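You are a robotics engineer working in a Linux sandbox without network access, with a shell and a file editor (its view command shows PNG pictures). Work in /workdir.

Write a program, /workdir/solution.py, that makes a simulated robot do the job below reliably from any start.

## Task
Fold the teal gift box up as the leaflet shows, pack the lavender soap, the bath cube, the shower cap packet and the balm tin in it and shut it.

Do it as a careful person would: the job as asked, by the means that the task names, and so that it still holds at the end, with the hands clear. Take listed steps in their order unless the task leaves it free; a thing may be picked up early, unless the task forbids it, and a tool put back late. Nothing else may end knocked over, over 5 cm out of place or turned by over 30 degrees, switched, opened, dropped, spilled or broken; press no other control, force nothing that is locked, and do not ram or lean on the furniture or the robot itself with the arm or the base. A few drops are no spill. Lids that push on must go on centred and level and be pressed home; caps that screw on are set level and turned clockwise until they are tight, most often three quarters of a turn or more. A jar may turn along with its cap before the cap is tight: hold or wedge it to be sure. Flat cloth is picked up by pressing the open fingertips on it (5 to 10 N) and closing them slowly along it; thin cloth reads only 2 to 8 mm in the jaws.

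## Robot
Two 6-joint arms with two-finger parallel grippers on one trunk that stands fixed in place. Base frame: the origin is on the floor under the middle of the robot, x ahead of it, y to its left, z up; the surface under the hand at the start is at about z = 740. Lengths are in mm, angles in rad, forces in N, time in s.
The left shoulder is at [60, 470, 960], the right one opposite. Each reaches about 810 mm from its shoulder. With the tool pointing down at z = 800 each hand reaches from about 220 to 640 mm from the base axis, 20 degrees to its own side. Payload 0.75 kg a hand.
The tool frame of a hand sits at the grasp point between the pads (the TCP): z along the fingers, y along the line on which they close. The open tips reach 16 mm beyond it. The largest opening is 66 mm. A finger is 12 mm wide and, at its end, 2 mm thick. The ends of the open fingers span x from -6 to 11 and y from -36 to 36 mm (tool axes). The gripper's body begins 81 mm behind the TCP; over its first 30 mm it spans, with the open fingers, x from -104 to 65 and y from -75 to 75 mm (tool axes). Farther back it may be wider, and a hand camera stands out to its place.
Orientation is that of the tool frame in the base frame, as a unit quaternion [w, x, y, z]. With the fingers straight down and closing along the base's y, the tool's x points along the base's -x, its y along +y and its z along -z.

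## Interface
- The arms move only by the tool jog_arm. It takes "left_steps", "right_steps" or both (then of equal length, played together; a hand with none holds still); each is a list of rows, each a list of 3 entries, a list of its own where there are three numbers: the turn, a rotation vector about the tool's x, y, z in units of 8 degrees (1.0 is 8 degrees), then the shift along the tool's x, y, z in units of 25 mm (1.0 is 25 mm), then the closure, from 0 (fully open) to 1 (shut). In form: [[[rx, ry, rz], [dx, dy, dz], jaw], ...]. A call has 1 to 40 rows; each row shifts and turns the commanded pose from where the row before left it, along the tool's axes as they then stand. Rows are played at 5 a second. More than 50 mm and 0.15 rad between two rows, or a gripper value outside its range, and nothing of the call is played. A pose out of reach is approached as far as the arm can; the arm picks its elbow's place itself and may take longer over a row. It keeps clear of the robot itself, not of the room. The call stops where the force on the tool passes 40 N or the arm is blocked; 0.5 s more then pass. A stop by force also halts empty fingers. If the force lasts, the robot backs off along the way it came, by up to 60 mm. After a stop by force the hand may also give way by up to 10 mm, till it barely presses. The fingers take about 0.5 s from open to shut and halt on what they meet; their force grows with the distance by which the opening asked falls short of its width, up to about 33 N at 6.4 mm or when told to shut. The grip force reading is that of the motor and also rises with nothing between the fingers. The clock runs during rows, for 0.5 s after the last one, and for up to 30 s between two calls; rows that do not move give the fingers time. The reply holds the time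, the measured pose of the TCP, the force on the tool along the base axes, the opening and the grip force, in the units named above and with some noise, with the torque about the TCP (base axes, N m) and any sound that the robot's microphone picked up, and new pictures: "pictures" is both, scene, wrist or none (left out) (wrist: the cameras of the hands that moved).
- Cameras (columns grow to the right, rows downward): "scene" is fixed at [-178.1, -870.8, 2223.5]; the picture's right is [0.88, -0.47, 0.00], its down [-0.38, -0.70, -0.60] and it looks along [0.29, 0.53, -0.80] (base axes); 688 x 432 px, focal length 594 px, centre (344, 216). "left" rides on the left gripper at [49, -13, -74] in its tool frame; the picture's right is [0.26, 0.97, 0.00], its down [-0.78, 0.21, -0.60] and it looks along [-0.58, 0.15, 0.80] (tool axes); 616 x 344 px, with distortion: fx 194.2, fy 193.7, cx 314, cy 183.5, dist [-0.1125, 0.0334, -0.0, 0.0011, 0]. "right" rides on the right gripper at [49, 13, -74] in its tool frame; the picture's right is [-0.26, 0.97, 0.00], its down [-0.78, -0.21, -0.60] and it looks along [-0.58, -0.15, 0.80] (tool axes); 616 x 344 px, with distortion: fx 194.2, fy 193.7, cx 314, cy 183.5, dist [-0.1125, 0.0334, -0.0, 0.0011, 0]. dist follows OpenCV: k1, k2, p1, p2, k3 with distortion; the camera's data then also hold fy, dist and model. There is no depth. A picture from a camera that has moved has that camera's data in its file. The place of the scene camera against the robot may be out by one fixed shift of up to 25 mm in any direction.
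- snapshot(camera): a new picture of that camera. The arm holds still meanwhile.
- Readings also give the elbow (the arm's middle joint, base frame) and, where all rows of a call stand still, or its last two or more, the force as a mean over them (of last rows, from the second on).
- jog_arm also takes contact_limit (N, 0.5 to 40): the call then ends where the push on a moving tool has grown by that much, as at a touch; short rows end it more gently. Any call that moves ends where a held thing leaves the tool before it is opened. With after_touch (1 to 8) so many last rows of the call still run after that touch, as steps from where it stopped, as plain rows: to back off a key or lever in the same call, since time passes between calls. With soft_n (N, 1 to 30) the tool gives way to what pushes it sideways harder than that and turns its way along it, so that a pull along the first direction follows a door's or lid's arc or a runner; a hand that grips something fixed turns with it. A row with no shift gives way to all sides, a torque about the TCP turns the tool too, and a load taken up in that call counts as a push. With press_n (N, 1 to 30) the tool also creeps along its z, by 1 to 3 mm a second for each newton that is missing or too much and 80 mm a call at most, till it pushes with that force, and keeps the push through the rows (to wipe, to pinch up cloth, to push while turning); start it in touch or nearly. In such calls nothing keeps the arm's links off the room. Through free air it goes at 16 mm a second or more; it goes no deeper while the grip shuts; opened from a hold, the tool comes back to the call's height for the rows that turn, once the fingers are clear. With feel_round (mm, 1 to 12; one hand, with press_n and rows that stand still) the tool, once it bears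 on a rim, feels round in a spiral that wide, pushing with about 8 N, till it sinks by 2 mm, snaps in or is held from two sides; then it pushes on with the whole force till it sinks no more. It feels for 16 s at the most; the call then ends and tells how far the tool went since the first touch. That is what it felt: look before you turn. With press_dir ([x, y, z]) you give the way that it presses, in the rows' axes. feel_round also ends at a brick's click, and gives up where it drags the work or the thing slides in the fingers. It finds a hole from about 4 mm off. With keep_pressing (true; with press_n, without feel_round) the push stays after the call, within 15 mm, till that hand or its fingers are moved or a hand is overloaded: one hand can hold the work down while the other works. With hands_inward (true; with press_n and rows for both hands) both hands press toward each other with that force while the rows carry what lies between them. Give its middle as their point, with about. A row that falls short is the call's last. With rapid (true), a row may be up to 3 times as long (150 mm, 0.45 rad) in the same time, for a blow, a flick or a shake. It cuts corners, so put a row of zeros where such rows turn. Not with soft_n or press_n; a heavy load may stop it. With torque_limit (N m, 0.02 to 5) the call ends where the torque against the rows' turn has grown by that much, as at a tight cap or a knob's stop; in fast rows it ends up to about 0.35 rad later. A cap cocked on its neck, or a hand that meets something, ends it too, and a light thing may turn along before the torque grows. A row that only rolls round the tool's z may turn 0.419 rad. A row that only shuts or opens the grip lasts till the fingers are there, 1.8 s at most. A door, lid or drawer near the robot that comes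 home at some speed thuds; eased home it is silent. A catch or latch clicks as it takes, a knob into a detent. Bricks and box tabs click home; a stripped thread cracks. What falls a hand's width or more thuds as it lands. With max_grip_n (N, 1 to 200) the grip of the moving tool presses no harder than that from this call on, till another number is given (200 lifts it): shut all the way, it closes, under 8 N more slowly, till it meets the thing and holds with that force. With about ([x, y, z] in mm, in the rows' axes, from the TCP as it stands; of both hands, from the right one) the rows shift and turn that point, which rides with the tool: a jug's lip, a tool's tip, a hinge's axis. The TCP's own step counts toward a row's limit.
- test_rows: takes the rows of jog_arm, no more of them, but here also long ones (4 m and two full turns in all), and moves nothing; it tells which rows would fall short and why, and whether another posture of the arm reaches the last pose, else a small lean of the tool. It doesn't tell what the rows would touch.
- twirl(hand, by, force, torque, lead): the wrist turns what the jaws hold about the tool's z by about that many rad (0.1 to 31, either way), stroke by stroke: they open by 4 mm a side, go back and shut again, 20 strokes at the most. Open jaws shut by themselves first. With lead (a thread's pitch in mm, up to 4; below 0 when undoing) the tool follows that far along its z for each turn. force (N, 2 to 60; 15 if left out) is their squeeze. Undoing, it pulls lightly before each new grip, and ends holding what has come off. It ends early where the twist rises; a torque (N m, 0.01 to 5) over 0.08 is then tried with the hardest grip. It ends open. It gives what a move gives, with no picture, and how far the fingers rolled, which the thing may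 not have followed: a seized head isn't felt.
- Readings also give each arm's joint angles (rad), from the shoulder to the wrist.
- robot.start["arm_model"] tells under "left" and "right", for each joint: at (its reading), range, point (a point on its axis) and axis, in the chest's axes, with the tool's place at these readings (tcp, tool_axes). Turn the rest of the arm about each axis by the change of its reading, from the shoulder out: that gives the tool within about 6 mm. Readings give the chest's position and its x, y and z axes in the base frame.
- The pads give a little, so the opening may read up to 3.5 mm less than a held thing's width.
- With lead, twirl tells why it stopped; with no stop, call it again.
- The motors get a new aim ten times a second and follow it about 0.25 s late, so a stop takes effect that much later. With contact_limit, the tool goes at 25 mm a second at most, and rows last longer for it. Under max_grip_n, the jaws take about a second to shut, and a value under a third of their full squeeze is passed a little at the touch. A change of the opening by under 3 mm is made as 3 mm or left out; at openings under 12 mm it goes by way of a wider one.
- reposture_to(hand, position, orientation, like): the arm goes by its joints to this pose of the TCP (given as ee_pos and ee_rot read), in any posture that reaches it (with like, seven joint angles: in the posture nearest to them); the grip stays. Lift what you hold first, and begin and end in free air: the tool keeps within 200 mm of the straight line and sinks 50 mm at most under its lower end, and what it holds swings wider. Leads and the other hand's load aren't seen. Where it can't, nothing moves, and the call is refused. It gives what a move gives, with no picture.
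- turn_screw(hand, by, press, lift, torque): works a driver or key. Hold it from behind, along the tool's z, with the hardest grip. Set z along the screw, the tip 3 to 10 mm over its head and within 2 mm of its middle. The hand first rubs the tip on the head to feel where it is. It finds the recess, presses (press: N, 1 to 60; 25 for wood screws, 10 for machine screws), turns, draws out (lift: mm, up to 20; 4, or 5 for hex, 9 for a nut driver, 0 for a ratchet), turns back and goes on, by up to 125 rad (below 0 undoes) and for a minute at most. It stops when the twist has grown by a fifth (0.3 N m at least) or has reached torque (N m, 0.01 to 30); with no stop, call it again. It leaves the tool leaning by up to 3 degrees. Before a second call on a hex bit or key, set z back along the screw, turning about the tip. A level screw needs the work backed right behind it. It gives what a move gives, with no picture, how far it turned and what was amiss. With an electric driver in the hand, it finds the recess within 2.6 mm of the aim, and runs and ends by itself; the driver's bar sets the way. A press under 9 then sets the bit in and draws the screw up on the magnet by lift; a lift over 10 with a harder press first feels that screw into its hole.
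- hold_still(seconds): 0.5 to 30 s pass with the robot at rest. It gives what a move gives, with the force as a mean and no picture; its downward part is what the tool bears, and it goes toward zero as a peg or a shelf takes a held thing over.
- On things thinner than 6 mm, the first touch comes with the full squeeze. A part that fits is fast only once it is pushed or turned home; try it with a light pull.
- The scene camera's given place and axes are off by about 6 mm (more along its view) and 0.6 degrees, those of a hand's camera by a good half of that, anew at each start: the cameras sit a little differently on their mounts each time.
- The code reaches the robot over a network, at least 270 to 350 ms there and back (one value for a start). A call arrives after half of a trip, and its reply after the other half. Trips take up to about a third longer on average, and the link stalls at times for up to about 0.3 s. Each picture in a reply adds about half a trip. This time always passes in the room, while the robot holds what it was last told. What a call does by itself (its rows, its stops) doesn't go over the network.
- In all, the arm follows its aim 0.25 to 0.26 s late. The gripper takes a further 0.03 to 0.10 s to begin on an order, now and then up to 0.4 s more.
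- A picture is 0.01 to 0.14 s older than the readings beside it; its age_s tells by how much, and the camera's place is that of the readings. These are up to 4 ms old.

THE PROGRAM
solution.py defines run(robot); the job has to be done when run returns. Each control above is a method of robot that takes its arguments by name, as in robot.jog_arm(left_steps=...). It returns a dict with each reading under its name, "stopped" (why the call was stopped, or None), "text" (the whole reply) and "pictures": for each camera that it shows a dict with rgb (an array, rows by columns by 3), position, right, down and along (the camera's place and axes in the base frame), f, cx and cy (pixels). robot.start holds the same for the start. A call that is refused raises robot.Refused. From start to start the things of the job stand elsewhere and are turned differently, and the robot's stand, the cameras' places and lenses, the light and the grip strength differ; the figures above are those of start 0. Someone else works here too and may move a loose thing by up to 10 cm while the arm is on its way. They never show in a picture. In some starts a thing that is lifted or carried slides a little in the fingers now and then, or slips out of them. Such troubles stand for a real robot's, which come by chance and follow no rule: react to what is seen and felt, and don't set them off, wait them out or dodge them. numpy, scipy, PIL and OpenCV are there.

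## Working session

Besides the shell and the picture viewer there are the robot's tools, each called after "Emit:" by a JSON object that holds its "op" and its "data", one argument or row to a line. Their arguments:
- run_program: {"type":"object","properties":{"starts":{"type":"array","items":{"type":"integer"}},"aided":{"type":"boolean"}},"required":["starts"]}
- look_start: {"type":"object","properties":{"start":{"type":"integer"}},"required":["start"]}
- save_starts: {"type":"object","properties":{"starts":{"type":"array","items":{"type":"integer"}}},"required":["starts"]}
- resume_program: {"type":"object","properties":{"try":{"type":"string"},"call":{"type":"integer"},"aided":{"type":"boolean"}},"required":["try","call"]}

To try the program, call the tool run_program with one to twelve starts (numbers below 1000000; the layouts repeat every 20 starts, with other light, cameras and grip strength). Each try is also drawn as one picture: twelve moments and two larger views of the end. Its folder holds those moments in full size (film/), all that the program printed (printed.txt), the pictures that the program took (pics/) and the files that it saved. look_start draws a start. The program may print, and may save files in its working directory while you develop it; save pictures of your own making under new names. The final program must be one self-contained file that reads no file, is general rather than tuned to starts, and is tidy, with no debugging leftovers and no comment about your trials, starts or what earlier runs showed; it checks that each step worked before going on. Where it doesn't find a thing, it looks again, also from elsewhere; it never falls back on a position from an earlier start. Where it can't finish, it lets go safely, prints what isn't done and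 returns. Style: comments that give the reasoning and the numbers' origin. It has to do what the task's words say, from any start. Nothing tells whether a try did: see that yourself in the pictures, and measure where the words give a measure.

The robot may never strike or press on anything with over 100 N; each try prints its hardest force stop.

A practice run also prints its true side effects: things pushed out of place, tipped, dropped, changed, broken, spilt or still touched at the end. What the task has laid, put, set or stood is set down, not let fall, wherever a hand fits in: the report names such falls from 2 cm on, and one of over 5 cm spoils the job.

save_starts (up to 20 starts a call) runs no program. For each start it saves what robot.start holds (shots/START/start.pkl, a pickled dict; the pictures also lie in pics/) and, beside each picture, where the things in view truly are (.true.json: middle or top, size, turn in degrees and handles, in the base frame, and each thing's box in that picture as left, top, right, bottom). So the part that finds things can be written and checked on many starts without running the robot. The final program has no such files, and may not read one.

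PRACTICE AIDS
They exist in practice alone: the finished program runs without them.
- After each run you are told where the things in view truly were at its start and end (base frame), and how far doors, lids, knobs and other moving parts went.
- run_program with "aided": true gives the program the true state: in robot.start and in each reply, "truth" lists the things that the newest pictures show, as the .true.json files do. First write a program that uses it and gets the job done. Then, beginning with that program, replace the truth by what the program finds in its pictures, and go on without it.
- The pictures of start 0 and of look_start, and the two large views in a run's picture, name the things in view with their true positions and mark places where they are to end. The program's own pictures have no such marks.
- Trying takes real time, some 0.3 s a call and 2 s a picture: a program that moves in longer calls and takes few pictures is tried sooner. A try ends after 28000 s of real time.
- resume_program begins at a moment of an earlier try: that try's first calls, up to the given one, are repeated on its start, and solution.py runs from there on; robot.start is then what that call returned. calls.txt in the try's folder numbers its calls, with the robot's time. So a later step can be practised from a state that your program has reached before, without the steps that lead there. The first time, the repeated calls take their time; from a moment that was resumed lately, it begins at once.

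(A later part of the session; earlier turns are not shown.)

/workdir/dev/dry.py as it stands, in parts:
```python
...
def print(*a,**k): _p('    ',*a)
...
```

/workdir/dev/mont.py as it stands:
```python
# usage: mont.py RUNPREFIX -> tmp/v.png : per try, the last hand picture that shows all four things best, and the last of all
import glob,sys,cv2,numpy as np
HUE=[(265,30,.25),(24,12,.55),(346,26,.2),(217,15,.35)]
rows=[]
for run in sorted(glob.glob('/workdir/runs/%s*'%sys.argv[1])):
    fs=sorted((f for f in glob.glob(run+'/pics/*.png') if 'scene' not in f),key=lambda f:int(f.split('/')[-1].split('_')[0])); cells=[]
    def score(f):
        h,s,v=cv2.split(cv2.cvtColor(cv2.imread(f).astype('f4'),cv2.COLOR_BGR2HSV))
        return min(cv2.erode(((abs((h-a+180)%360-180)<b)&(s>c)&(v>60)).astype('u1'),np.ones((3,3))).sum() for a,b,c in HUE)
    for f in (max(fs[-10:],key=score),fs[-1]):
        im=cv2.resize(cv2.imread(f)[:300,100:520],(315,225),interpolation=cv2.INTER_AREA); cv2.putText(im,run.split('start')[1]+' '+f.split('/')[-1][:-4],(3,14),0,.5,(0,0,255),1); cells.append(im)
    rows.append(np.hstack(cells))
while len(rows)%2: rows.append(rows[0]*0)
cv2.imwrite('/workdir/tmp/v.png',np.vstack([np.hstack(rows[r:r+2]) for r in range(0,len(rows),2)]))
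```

Emit:
{"op": "run_program", "data": {
  "starts": [1273,1294,1315,1336,1357,1378,1399]
}}

```text
start 1273: the program ran to its end; ended at 1830 s after 537 calls; force stops 0; side effects: none; picture: runs/073_start1273/film.png
truly, at the start (base frame, mm): teal gift box middle [472.0, 1.0, 741.0], turned 175.0 degrees; lavender soap middle [483.0, 269.0, 751.0], turned -26.0 degrees; teal gift box inside top [472.0, 0.0, 742.0], turned 175.0 degrees; bath cube middle [317.0, -373.0, 752.0], turned 131.0 degrees; shower cap packet middle [415.0, -399.0, 749.0], turned -119.0 degrees; balm tin middle [401.0, 378.0, 750.0], turned 128.0 degrees; teal gift box right front ear middle [361.0, 118.0, 741.0], turned to -0.0 degrees (shut 90.0, open 0.0); teal gift box lid flap middle [445.0, -303.0, 741.0], turned to 0.0 degrees (shut 90.0, open 0.0); teal gift box lid middle [453.0, -206.0, 741.0], turned to 0.0 degrees (shut 90.0, open 0.0); teal gift box right side middle [351.0, 12.0, 741.0], turned to 0.0 degrees (shut 90.0, open 0.0); teal gift box right lid wing middle [341.0, -199.0, 741.0], turned to 0.0 degrees (shut 90.0, open 0.0); teal gift box front wall middle [482.0, 106.0, 741.0], turned to -0.0 degrees (shut 90.0, open 0.0); teal gift box left lid wing middle [566.0, -220.0, 741.0], turned to 0.0 degrees (shut 90.0, open 0.0); teal gift box wall top middle [484.0, 135.0, 741.0], turned to -0.0 degrees (shut 90.0, open 0.0); teal gift box inner wall middle [487.0, 162.0, 741.0], turned to -0.0 degrees (shut 90.0, open 0.0); teal gift box back wall middle [463.0, -104.0, 741.0], turned to -0.0 degrees (shut 90.0, open 0.0)
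truly, at the end (base frame, mm): teal gift box middle [400.0, 64.0, 741.0], turned -175.0 degrees; teal gift box wall top middle [393.0, 142.0, 793.0], turned to 83.5 degrees (shut 90.0, open 0.0); teal gift box front wall middle [393.0, 144.0, 767.0], turned to 89.5 degrees (shut 90.0, open 0.0); teal gift box lid flap middle [394.0, 135.0, 775.0], turned to 88.9 degrees (shut 90.0, open 0.0); teal gift box inner wall middle [394.0, 139.0, 768.0], turned to 95.7 degrees (shut 90.0, open 0.0); teal gift box left front ear middle [460.0, 147.0, 767.0], turned to 89.6 degrees (shut 90.0, open 0.0); teal gift box lid middle [401.0, 59.0, 795.0], turned to 90.7 degrees (shut 90.0, open 0.0); teal gift box right side middle [304.0, 56.0, 767.0], turned to 89.5 degrees (shut 90.0, open 0.0); teal gift box left lid wing middle [490.0, 71.0, 775.0], turned to 97.1 degrees (shut 90.0, open 0.0); teal gift box left side middle [496.0, 73.0, 767.0], turned to 89.6 degrees (shut 90.0, open 0.0); teal gift box back wall middle [407.0, -16.0, 767.0], turned to 87.8 degrees (shut 90.0, open 0.0); teal gift box left back ear middle [475.0, -6.0, 767.0], turned to 91.2 degrees (shut 90.0, open 0.0)
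truly, parts that move: teal gift box right front ear turns from 90 (shut) to 0 (open) degrees: -0 at the start, -24.9 to 90.1 on the way, 89.6 at the end; teal gift box lid flap turns from 90 (shut) to 0 (open) degrees: 0 at the start, -2.2 to 133.9 on the way, 88.9 at the end; teal gift box lid turns from 90 (shut) to 0 (open) degrees: 0 at the start, -3.5 to 90.7 on the way, 90.7 at the end; teal gift box right side turns from 90 (shut) to 0 (open) degrees: 0 at the start, 0 to 148 on the way, 89.5 at the end; teal gift box right lid wing turns from 90 (shut) to 0 (open) degrees: 0 at the start, 0 to 172 on the way, 97.5 at the end; teal gift box front wall turns from 90 (shut) to 0 (open) degrees: -0 at the start, -0.2 to 90.5 on the way, 89.5 at the end; teal gift box left lid wing turns from 90 (shut) to 0 (open) degrees: 0 at the start, -0.1 to 172 on the way, 97.1 at the end; teal gift box wall top turns from 90 (shut) to 0 (open) degrees: -0 at the start, -0 to 87.2 on the way, 83.5 at the end
The box is folded, packed and shut.

start 1294: the program ran to its end; ended at 1777 s after 532 calls; force stops 1, the hardest at 40 N; side effects: none; picture: runs/073_start1294/film.png
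truly, at the start (base frame, mm): teal gift box middle [472.0, 101.0, 741.0], turned -174.0 degrees; lavender soap middle [277.0, 398.0, 751.0], turned 60.0 degrees; teal gift box inside top [472.0, 99.0, 742.0], turned -174.0 degrees; bath cube middle [358.0, -366.0, 752.0], turned 155.0 degrees; shower cap packet middle [419.0, -474.0, 749.0], turned 88.0 degrees; balm tin middle [309.0, 320.0, 750.0], turned -10.0 degrees; teal gift box right front ear middle [340.0, 195.0, 741.0], turned to -0.0 degrees (shut 90.0, open 0.0); teal gift box front wall middle [461.0, 206.0, 741.0], turned to -0.0 degrees (shut 90.0, open 0.0); teal gift box wall top middle [459.0, 234.0, 741.0], turned to -0.0 degrees (shut 90.0, open 0.0); teal gift box inner wall middle [456.0, 262.0, 741.0], turned to -0.0 degrees (shut 90.0, open 0.0); teal gift box right side middle [350.0, 89.0, 741.0], turned to 0.0 degrees (shut 90.0, open 0.0); teal gift box right lid wing middle [380.0, -121.0, 741.0], turned to 0.0 degrees (shut 90.0, open 0.0); teal gift box right back ear middle [361.0, -16.0, 741.0], turned to 0.0 degrees (shut 90.0, open 0.0); teal gift box lid middle [492.0, -106.0, 741.0], turned to 0.0 degrees (shut 90.0, open 0.0); teal gift box back wall middle [482.0, -5.0, 741.0], turned to -0.0 degrees (shut 90.0, open 0.0); teal gift box left front ear middle [583.0, 218.0, 741.0], turned to -0.0 degrees (shut 90.0, open 0.0)
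truly, at the end (base frame, mm): teal gift box wall top middle [390.0, 151.0, 793.0], turned to 84.2 degrees (shut 90.0, open 0.0); teal gift box lid flap middle [390.0, 145.0, 777.0], turned to 89.5 degrees (shut 90.0, open 0.0); teal gift box front wall middle [390.0, 154.0, 767.0], turned to 89.5 degrees (shut 90.0, open 0.0); teal gift box right side middle [294.0, 73.0, 767.0], turned to 89.2 degrees (shut 90.0, open 0.0); teal gift box lid middle [391.0, 68.0, 796.0], turned to 90.0 degrees (shut 90.0, open 0.0); teal gift box left side middle [487.0, 75.0, 767.0], turned to 89.2 degrees (shut 90.0, open 0.0); teal gift box back wall middle [392.0, -7.0, 767.0], turned to 87.7 degrees (shut 90.0, open 0.0)
truly, parts that move: teal gift box right front ear turns from 90 (shut) to 0 (open) degrees: -0 at the start, -27.9 to 147.3 on the way, 89.6 at the end; teal gift box front wall turns from 90 (shut) to 0 (open) degrees: -0 at the start, -0.2 to 90.5 on the way, 89.5 at the end; teal gift box wall top turns from 90 (shut) to 0 (open) degrees: -0 at the start, -0 to 88.1 on the way, 84.2 at the end; teal gift box inner wall turns from 90 (shut) to 0 (open) degrees: -0 at the start, -0.1 to 134 on the way, 95 at the end; teal gift box right side turns from 90 (shut) to 0 (open) degrees: 0 at the start, 0 to 150.1 on the way, 89.2 at the end; teal gift box right lid wing turns from 90 (shut) to 0 (open) degrees: 0 at the start, 0 to 172 on the way, 98.5 at the end; teal gift box right back ear turns from 90 (shut) to 0 (open) degrees: 0 at the start, -27.9 to 154.5 on the way, 90.7 at the end; teal gift box lid turns from 90 (shut) to 0 (open) degrees: 0 at the start, -5.1 to 90 on the way, 90 at the end
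Trying again: a move was cut short: stopped in row 4 (right hand): the force on the tool passed its limit at 40 N (the readings are from after the stop); the commanded pose is now the measured one
The box is folded, packed and shut.

start 1315: the program ran to its end; ended at 1873 s after 542 calls; force stops 0; side effects: none; picture: runs/073_start1315/film.png
truly, at the start (base frame, mm): teal gift box middle [403.0, -57.0, 741.0], turned -173.0 degrees; lavender soap middle [367.0, 276.0, 751.0], turned -95.0 degrees; teal gift box inside top [404.0, -59.0, 742.0], turned -173.0 degrees; bath cube middle [627.0, -447.0, 752.0], turned -82.0 degrees; shower cap packet middle [630.0, -360.0, 749.0], turned -128.0 degrees; balm tin middle [493.0, 416.0, 750.0], turned -75.0 degrees; teal gift box inner wall middle [383.0, 103.0, 741.0], turned to -0.0 degrees (shut 90.0, open 0.0); teal gift box wall top middle [386.0, 75.0, 741.0], turned to -0.0 degrees (shut 90.0, open 0.0); teal gift box front wall middle [390.0, 47.0, 741.0], turned to -0.0 degrees (shut 90.0, open 0.0); teal gift box right front ear middle [269.0, 32.0, 741.0], turned to -0.0 degrees (shut 90.0, open 0.0); teal gift box right back ear middle [296.0, -177.0, 741.0], turned to 0.0 degrees (shut 90.0, open 0.0); teal gift box back wall middle [417.0, -162.0, 741.0], turned to -0.0 degrees (shut 90.0, open 0.0); teal gift box right lid wing middle [319.0, -282.0, 741.0], turned to 0.0 degrees (shut 90.0, open 0.0); teal gift box lid middle [430.0, -263.0, 741.0], turned to 0.0 degrees (shut 90.0, open 0.0); teal gift box left front ear middle [511.0, 64.0, 741.0], turned to -0.0 degrees (shut 90.0, open 0.0); teal gift box right side middle [282.0, -73.0, 741.0], turned to 0.0 degrees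 (shut 90.0, open 0.0)
truly, at the end (base frame, mm): teal gift box middle [390.0, 57.0, 741.0], turned -177.0 degrees; teal gift box wall top middle [386.0, 135.0, 793.0], turned to 83.4 degrees (shut 90.0, open 0.0); teal gift box right front ear middle [319.0, 131.0, 767.0], turned to 89.6 degrees (shut 90.0, open 0.0); teal gift box front wall middle [385.0, 137.0, 767.0], turned to 89.5 degrees (shut 90.0, open 0.0); teal gift box lid flap middle [386.0, 129.0, 775.0], turned to 88.9 degrees (shut 90.0, open 0.0); teal gift box inner wall middle [386.0, 132.0, 768.0], turned to 95.7 degrees (shut 90.0, open 0.0); teal gift box right lid wing middle [301.0, 51.0, 775.0], turned to 98.1 degrees (shut 90.0, open 0.0); teal gift box lid middle [390.0, 52.0, 795.0], turned to 90.8 degrees (shut 90.0, open 0.0); teal gift box right side middle [294.0, 52.0, 767.0], turned to 89.7 degrees (shut 90.0, open 0.0); teal gift box right back ear middle [326.0, -23.0, 767.0], turned to 91.6 degrees (shut 90.0, open 0.0); teal gift box left side middle [486.0, 63.0, 767.0], turned to 89.6 degrees (shut 90.0, open 0.0); teal gift box back wall middle [395.0, -23.0, 767.0], turned to 87.8 degrees (shut 90.0, open 0.0)
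truly, parts that move: teal gift box inner wall turns from 90 (shut) to 0 (open) degrees: -0 at the start, -0 to 139.1 on the way, 95.7 at the end; teal gift box wall top turns from 90 (shut) to 0 (open) degrees: -0 at the start, -0.2 to 87.6 on the way, 83.4 at the end; teal gift box front wall turns from 90 (shut) to 0 (open) degrees: -0 at the start, -0.3 to 90.5 on the way, 89.5 at the end; teal gift box right front ear turns from 90 (shut) to 0 (open) degrees: -0 at the start, -36.3 to 146.5 on the way, 89.6 at the end; teal gift box right back ear turns from 90 (shut) to 0 (open) degrees: 0 at the start, -36.2 to 156.4 on the way, 91.6 at the end; teal gift box back wall turns from 90 (shut) to 0 (open) degrees: -0 at the start, -2.2 to 90.5 on the way, 87.8 at the end; teal gift box right lid wing turns from 90 (shut) to 0 (open) degrees: 0 at the start, 0 to 172 on the way, 98.1 at the end; teal gift box lid turns from 90 (shut) to 0 (open) degrees: 0 at the start, -2.7 to 90.8 on the way, 90.8 at the end
The box is folded, packed and shut.

start 1336: the program ran to its end; ended at 1946 s after 570 calls; force stops 0; side effects: none; picture: runs/073_start1336/film.png
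truly, at the start (base frame, mm): teal gift box middle [420.0, 95.0, 741.0], turned -171.0 degrees; lavender soap middle [409.0, 341.0, 751.0], turned 100.0 degrees; teal gift box inside top [420.0, 94.0, 742.0], turned -171.0 degrees; bath cube middle [577.0, -355.0, 752.0], turned -165.0 degrees; shower cap packet middle [564.0, -269.0, 749.0], turned -177.0 degrees; balm tin middle [333.0, 477.0, 750.0], turned 45.0 degrees; teal gift box front wall middle [403.0, 200.0, 741.0], turned to -0.0 degrees (shut 90.0, open 0.0); teal gift box wall top middle [398.0, 228.0, 741.0], turned to -0.0 degrees (shut 90.0, open 0.0); teal gift box inner wall middle [394.0, 255.0, 741.0], turned to -0.0 degrees (shut 90.0, open 0.0); teal gift box right front ear middle [282.0, 181.0, 741.0], turned to -0.0 degrees (shut 90.0, open 0.0); teal gift box right side middle [299.0, 76.0, 741.0], turned to 0.0 degrees (shut 90.0, open 0.0); teal gift box right lid wing middle [342.0, -131.0, 741.0], turned to 0.0 degrees (shut 90.0, open 0.0); teal gift box left front ear middle [523.0, 220.0, 741.0], turned to -0.0 degrees (shut 90.0, open 0.0); teal gift box right back ear middle [316.0, -28.0, 741.0], turned to 0.0 degrees (shut 90.0, open 0.0); teal gift box left side middle [540.0, 115.0, 741.0], turned to 0.0 degrees (shut 90.0, open 0.0); teal gift box lid middle [453.0, -110.0, 741.0], turned to 0.0 degrees (shut 90.0, open 0.0)
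truly, at the end (base frame, mm): teal gift box wall top middle [385.0, 152.0, 793.0], turned to 84.2 degrees (shut 90.0, open 0.0); teal gift box front wall middle [385.0, 154.0, 767.0], turned to 89.5 degrees (shut 90.0, open 0.0); teal gift box lid flap middle [385.0, 146.0, 773.0], turned to 88.3 degrees (shut 90.0, open 0.0); teal gift box right lid wing middle [302.0, 65.0, 774.0], turned to 97.8 degrees (shut 90.0, open 0.0); teal gift box right side middle [295.0, 66.0, 767.0], turned to 89.2 degrees (shut 90.0, open 0.0); teal gift box lid middle [392.0, 69.0, 794.0], turned to 91.4 degrees (shut 90.0, open 0.0); teal gift box left side middle [487.0, 82.0, 767.0], turned to 89.2 degrees (shut 90.0, open 0.0); teal gift box back wall middle [398.0, -6.0, 767.0], turned to 87.8 degrees (shut 90.0, open 0.0)
truly, parts that move: teal gift box front wall turns from 90 (shut) to 0 (open) degrees: -0 at the start, -0.3 to 90.5 on the way, 89.5 at the end; teal gift box wall top turns from 90 (shut) to 0 (open) degrees: -0 at the start, -0 to 88 on the way, 84.2 at the end; teal gift box inner wall turns from 90 (shut) to 0 (open) degrees: -0 at the start, -0 to 135.1 on the way, 95 at the end; teal gift box right front ear turns from 90 (shut) to 0 (open) degrees: -0 at the start, -40.7 to 147.2 on the way, 89.6 at the end; teal gift box right side turns from 90 (shut) to 0 (open) degrees: 0 at the start, 0 to 152.7 on the way, 89.2 at the end; teal gift box right lid wing turns from 90 (shut) to 0 (open) degrees: 0 at the start, 0 to 172 on the way, 97.8 at the end; teal gift box left front ear turns from 90 (shut) to 0 (open) degrees: -0 at the start, -27.7 to 145.9 on the way, 89.6 at the end; teal gift box right back ear turns from 90 (shut) to 0 (open) degrees: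 0 at the start, -40.7 to 93.6 on the way, 91.3 at the end
The box is folded, packed and shut.

start 1357: the program ran to its end; ended at 1858 s after 548 calls; force stops 0; side effects: none; picture: runs/073_start1357/film.png
truly, at the start (base frame, mm): teal gift box middle [367.0, 58.0, 741.0], turned -173.0 degrees; lavender soap middle [527.0, 268.0, 751.0], turned 53.0 degrees; teal gift box inside top [368.0, 56.0, 742.0], turned -173.0 degrees; bath cube middle [558.0, -384.0, 752.0], turned 83.0 degrees; shower cap packet middle [335.0, -392.0, 749.0], turned -64.0 degrees; balm tin middle [270.0, 332.0, 750.0], turned -112.0 degrees; teal gift box front wall middle [354.0, 163.0, 741.0], turned to -0.0 degrees (shut 90.0, open 0.0); teal gift box wall top middle [350.0, 191.0, 741.0], turned to -0.0 degrees (shut 90.0, open 0.0); teal gift box inner wall middle [346.0, 218.0, 741.0], turned to -0.0 degrees (shut 90.0, open 0.0); teal gift box right front ear middle [233.0, 148.0, 741.0], turned to -0.0 degrees (shut 90.0, open 0.0); teal gift box right side middle [246.0, 42.0, 741.0], turned to 0.0 degrees (shut 90.0, open 0.0); teal gift box right lid wing middle [283.0, -167.0, 741.0], turned to 0.0 degrees (shut 90.0, open 0.0); teal gift box lid middle [394.0, -148.0, 741.0], turned to 0.0 degrees (shut 90.0, open 0.0); teal gift box left front ear middle [474.0, 179.0, 741.0], turned to -0.0 degrees (shut 90.0, open 0.0); teal gift box right back ear middle [260.0, -62.0, 741.0], turned to 0.0 degrees (shut 90.0, open 0.0); teal gift box back wall middle [381.0, -47.0, 741.0], turned to -0.0 degrees (shut 90.0, open 0.0)
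truly, at the end (base frame, mm): teal gift box wall top middle [383.0, 138.0, 793.0], turned to 84.4 degrees (shut 90.0, open 0.0); teal gift box lid flap middle [383.0, 132.0, 777.0], turned to 89.5 degrees (shut 90.0, open 0.0); teal gift box front wall middle [382.0, 140.0, 767.0], turned to 89.5 degrees (shut 90.0, open 0.0); teal gift box lid middle [389.0, 55.0, 796.0], turned to 90.0 degrees (shut 90.0, open 0.0); teal gift box left side middle [485.0, 69.0, 767.0], turned to 89.2 degrees (shut 90.0, open 0.0); teal gift box back wall middle [396.0, -19.0, 767.0], turned to 87.7 degrees (shut 90.0, open 0.0)
truly, parts that move: teal gift box front wall turns from 90 (shut) to 0 (open) degrees: -0 at the start, -0.3 to 90.5 on the way, 89.5 at the end; teal gift box wall top turns from 90 (shut) to 0 (open) degrees: -0 at the start, -0.1 to 88.6 on the way, 84.4 at the end; teal gift box inner wall turns from 90 (shut) to 0 (open) degrees: -0 at the start, -0 to 134.1 on the way, 94.8 at the end; teal gift box right front ear turns from 90 (shut) to 0 (open) degrees: -0 at the start, -31 to 147.4 on the way, 89.6 at the end; teal gift box right side turns from 90 (shut) to 0 (open) degrees: 0 at the start, 0 to 150.7 on the way, 89.2 at the end; teal gift box right lid wing turns from 90 (shut) to 0 (open) degrees: 0 at the start, -0.7 to 172 on the way, 97.4 at the end; teal gift box lid turns from 90 (shut) to 0 (open) degrees: 0 at the start, -4.5 to 90 on the way, 90 at the end; teal gift box left front ear turns from 90 (shut) to 0 (open) degrees: -0 at the start, -21.7 to 146.4 on the way, 89.6 at the end
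The box is folded, packed and shut.

start 1378: the program ran to its end; ended at 1731 s after 507 calls; force stops 1, the hardest at 40 N; side effects: none; picture: runs/073_start1378/film.png
truly, at the start (base frame, mm): teal gift box middle [455.0, 2.0, 741.0], turned 177.0 degrees; lavender soap middle [558.0, 401.0, 751.0], turned -14.0 degrees; teal gift box inside top [455.0, 1.0, 742.0], turned 177.0 degrees; bath cube middle [646.0, -309.0, 752.0], turned 108.0 degrees; shower cap packet middle [640.0, -206.0, 749.0], turned -177.0 degrees; balm tin middle [434.0, 432.0, 750.0], turned 116.0 degrees; teal gift box right lid wing middle [332.0, -204.0, 741.0], turned to 0.0 degrees (shut 90.0, open 0.0); teal gift box lid middle [445.0, -206.0, 741.0], turned to 0.0 degrees (shut 90.0, open 0.0); teal gift box back wall middle [450.0, -104.0, 741.0], turned to -0.0 degrees (shut 90.0, open 0.0); teal gift box right back ear middle [328.0, -97.0, 741.0], turned to 0.0 degrees (shut 90.0, open 0.0); teal gift box right front ear middle [338.0, 114.0, 741.0], turned to -0.0 degrees (shut 90.0, open 0.0); teal gift box inner wall middle [463.0, 164.0, 741.0], turned to -0.0 degrees (shut 90.0, open 0.0); teal gift box wall top middle [461.0, 136.0, 741.0], turned to -0.0 degrees (shut 90.0, open 0.0); teal gift box lid flap middle [440.0, -304.0, 741.0], turned to 0.0 degrees (shut 90.0, open 0.0); teal gift box front wall middle [460.0, 107.0, 741.0], turned to -0.0 degrees (shut 90.0, open 0.0); teal gift box right side middle [333.0, 8.0, 741.0], turned to 0.0 degrees (shut 90.0, open 0.0)
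truly, at the end (base frame, mm): teal gift box wall top middle [387.0, 150.0, 793.0], turned to 84.3 degrees (shut 90.0, open 0.0); teal gift box lid flap middle [388.0, 144.0, 776.0], turned to 89.4 degrees (shut 90.0, open 0.0); teal gift box front wall middle [387.0, 152.0, 767.0], turned to 89.5 degrees (shut 90.0, open 0.0); teal gift box lid middle [393.0, 67.0, 796.0], turned to 90.2 degrees (shut 90.0, open 0.0); teal gift box left side middle [489.0, 80.0, 767.0], turned to 89.2 degrees (shut 90.0, open 0.0)
truly, parts that move: teal gift box right lid wing turns from 90 (shut) to 0 (open) degrees: 0 at the start, -0.1 to 172 on the way, 97.9 at the end; teal gift box lid turns from 90 (shut) to 0 (open) degrees: 0 at the start, -4.1 to 90.2 on the way, 90.2 at the end; teal gift box back wall turns from 90 (shut) to 0 (open) degrees: -0 at the start, -2.2 to 90.5 on the way, 87.7 at the end; teal gift box right back ear turns from 90 (shut) to 0 (open) degrees: 0 at the start, -27.7 to 154.5 on the way, 91.2 at the end; teal gift box right front ear turns from 90 (shut) to 0 (open) degrees: -0 at the start, -27.7 to 147.8 on the way, 89.6 at the end; teal gift box inner wall turns from 90 (shut) to 0 (open) degrees: -0 at the start, -0.1 to 130.9 on the way, 94.9 at the end; teal gift box wall top turns from 90 (shut) to 0 (open) degrees: -0 at the start, -0.1 to 88 on the way, 84.3 at the end; teal gift box lid flap turns from 90 (shut) to 0 (open) degrees: 0 at the start, -4.5 to 134.3 on the way, 89.4 at the end
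Trying again: a move was cut short: stopped in row 3 (left hand): the force on the tool passed its limit at 40 N (the readings are from after the stop); the commanded pose is now the measured one
The box is folded, packed and shut.

start 1399: the program ran to its end; ended at 1907 s after 565 calls; force stops 0; side effects: none; picture: runs/073_start1399/film.png
truly, at the start (base frame, mm): teal gift box middle [440.0, 63.0, 741.0], turned -177.0 degrees; lavender soap middle [318.0, 325.0, 751.0], turned -116.0 degrees; teal gift box inside top [440.0, 62.0, 742.0], turned -177.0 degrees; bath cube middle [569.0, -326.0, 752.0], turned -103.0 degrees; shower cap packet middle [528.0, -432.0, 749.0], turned -101.0 degrees; balm tin middle [582.0, 297.0, 750.0], turned -24.0 degrees; teal gift box right front ear middle [312.0, 162.0, 741.0], turned to -0.0 degrees (shut 90.0, open 0.0); teal gift box right lid wing middle [340.0, -155.0, 741.0], turned to 0.0 degrees (shut 90.0, open 0.0); teal gift box right side middle [318.0, 56.0, 741.0], turned to 0.0 degrees (shut 90.0, open 0.0); teal gift box right back ear middle [325.0, -49.0, 741.0], turned to 0.0 degrees (shut 90.0, open 0.0); teal gift box front wall middle [434.0, 168.0, 741.0], turned to -0.0 degrees (shut 90.0, open 0.0); teal gift box wall top middle [432.0, 197.0, 741.0], turned to -0.0 degrees (shut 90.0, open 0.0); teal gift box lid middle [452.0, -145.0, 741.0], turned to 0.0 degrees (shut 90.0, open 0.0); teal gift box inner wall middle [430.0, 224.0, 741.0], turned to -0.0 degrees (shut 90.0, open 0.0); teal gift box back wall middle [446.0, -43.0, 741.0], turned to -0.0 degrees (shut 90.0, open 0.0); teal gift box lid flap middle [458.0, -242.0, 741.0], turned to 0.0 degrees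 (shut 90.0, open 0.0)
truly, at the end (base frame, mm): teal gift box middle [395.0, 65.0, 741.0], turned -176.0 degrees; teal gift box wall top middle [390.0, 142.0, 793.0], turned to 83.4 degrees (shut 90.0, open 0.0); teal gift box front wall middle [389.0, 144.0, 767.0], turned to 89.5 degrees (shut 90.0, open 0.0); teal gift box lid flap middle [390.0, 136.0, 773.0], turned to 88.3 degrees (shut 90.0, open 0.0); teal gift box right side middle [299.0, 58.0, 767.0], turned to 89.2 degrees (shut 90.0, open 0.0); teal gift box lid middle [395.0, 59.0, 794.0], turned to 91.5 degrees (shut 90.0, open 0.0); teal gift box back wall middle [400.0, -16.0, 767.0], turned to 87.8 degrees (shut 90.0, open 0.0); teal gift box left side middle [491.0, 71.0, 767.0], turned to 89.2 degrees (shut 90.0, open 0.0)
truly, parts that move: teal gift box right front ear turns from 90 (shut) to 0 (open) degrees: -0 at the start, -36.9 to 147.3 on the way, 89.6 at the end; teal gift box right lid wing turns from 90 (shut) to 0 (open) degrees: 0 at the start, 0 to 172 on the way, 98.4 at the end; teal gift box right side turns from 90 (shut) to 0 (open) degrees: 0 at the start, 0 to 151.9 on the way, 89.2 at the end; teal gift box right back ear turns from 90 (shut) to 0 (open) degrees: 0 at the start, -36.9 to 93.2 on the way, 91.4 at the end; teal gift box front wall turns from 90 (shut) to 0 (open) degrees: -0 at the start, -0.3 to 90.5 on the way, 89.5 at the end; teal gift box wall top turns from 90 (shut) to 0 (open) degrees: -0 at the start, -0 to 87.2 on the way, 83.4 at the end; teal gift box lid turns from 90 (shut) to 0 (open) degrees: 0 at the start, -3.1 to 91.5 on the way, 91.5 at the end; teal gift box inner wall turns from 90 (shut) to 0 (open) degrees: -0 at the start, -0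 to 128.6 on the way, 95.8 at the end
The box is folded, packed and shut.
```

```bash
cd /workdir && cmp solution.py tmp/final_v1.py && python3 dev/mont.py 073 && for d in runs/071* runs/072* runs/073*; do echo "== $d"; cat $d/printed.txt; done
```

```text
== runs/071_start1000
Trying again: a move was cut short: stopped in row 6 (right hand): the force on the tool passed its limit at 40 N (the readings are from after the stop); the commanded pose is now the measured one
The box is folded, packed and shut.
== runs/071_start1021
The box is folded, packed and shut.
== runs/071_start1042
The box is folded, packed and shut.
== runs/071_start1063
The box is folded, packed and shut.
== runs/071_start1084
The box is folded, packed and shut.
== runs/071_start1105
The box is folded, packed and shut.
== runs/072_start1126
The box is folded, packed and shut.
== runs/072_start1147
The box is folded, packed and shut.
== runs/072_start1168
Trying again: a move was cut short: stopped in row 11 (right hand): the force on the tool passed its limit at 40 N (the readings are from after the stop); the commanded pose is now the measured one
Trying again: a move was cut short: stopped in row 3 (left hand): the force on the tool passed its limit at 46 N (the readings are from after the stop); the commanded pose is now the measured one
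Trying again: a move was cut short: stopped in row 11 (right hand): the force on the tool passed its limit at 40 N (the readings are from after the stop); the commanded pose is now the measured one
The box is folded, packed and shut.
== runs/072_start1189
The box is folded, packed and shut.
== runs/072_start1210
The box is folded, packed and shut.
== runs/072_start1231
The box is folded, packed and shut.
== runs/072_start1252
The box is folded, packed and shut.
== runs/073_start1273
The box is folded, packed and shut.
== runs/073_start1294
Trying again: a move was cut short: stopped in row 4 (right hand): the force on the tool passed its limit at 40 N (the readings are from after the stop); the commanded pose is now the measured one
The box is folded, packed and shut.
== runs/073_start1315
The box is folded, packed and shut.
== runs/073_start1336
The box is folded, packed and shut.
== runs/073_start1357
The box is folded, packed and shut.
== runs/073_start1378
Trying again: a move was cut short: stopped in row 3 (left hand): the force on the tool passed its limit at 40 N (the readings are from after the stop); the commanded pose is now the measured one
The box is folded, packed and shut.
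== runs/073_start1399
The box is folded, packed and shut.
```

View /workdir/tmp/v.png

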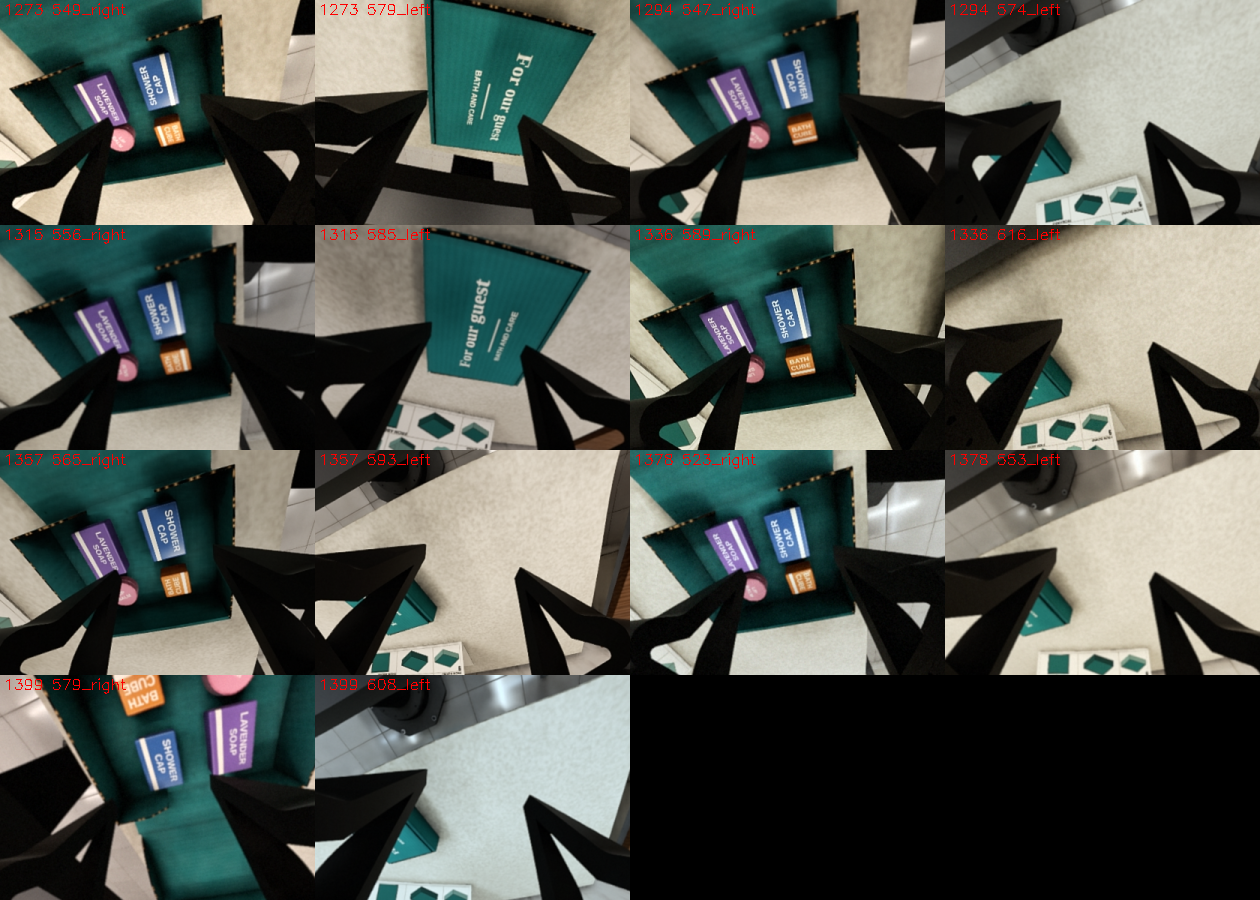

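```bash
cd /workdir && ls runs/073_start1294 runs/073_start1294/film && python3 - <<'E'
import cv2,glob
print(cv2.imread('runs/073_start1294/film.png').shape)
E
grep -nE "open\(|pickle|truth|imwrite|np\.save|np\.load|TODO|DEBUG|start [0-9]|trial" solution.py | head; grep -nE "^import|^from" solution.py; python3 -m py_compile solution.py && echo compiled
```

```text
runs/073_start1294:
calls.txt
film
film.png
pics
printed.txt
solution.py

runs/073_start1294/film:
00_0s.png
01_89s.png
02_233s.png
03_383s.png
04_575s.png
05_725s.png
06_949s.png
07_1168s.png
08_1352s.png
09_1453s.png
10_1657s.png
11_1777s.png
(1000, 1280, 3)
7:from contextlib import contextmanager, suppress
8:from functools import partial
9:from itertools import product
11:import numpy as np
12:import cv2
13:from scipy.optimize import least_squares
14:from scipy.spatial.transform import Rotation
compiled
```

View /workdir/runs/073_start1294/film.png

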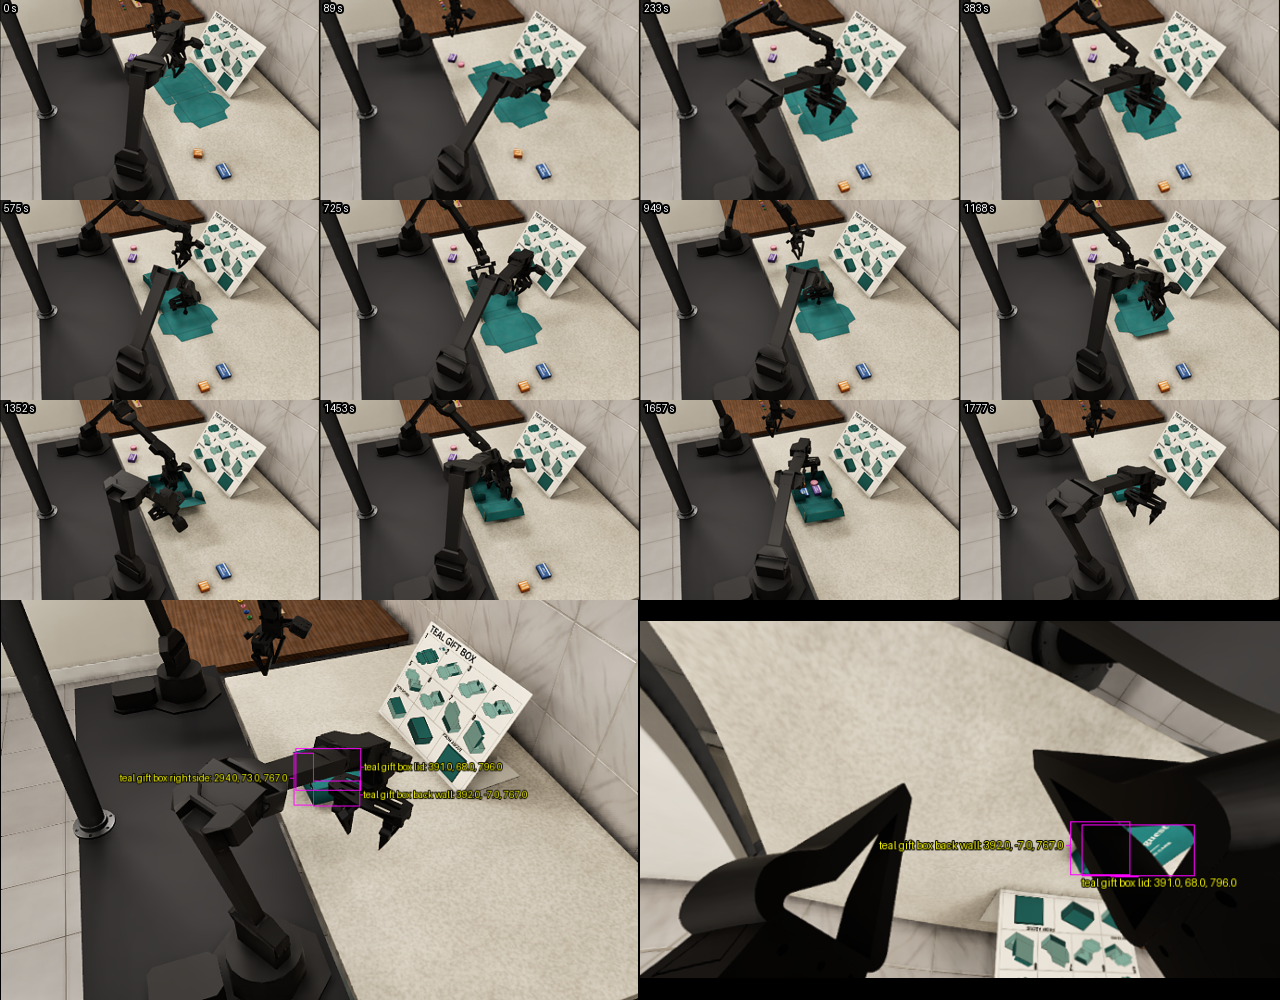

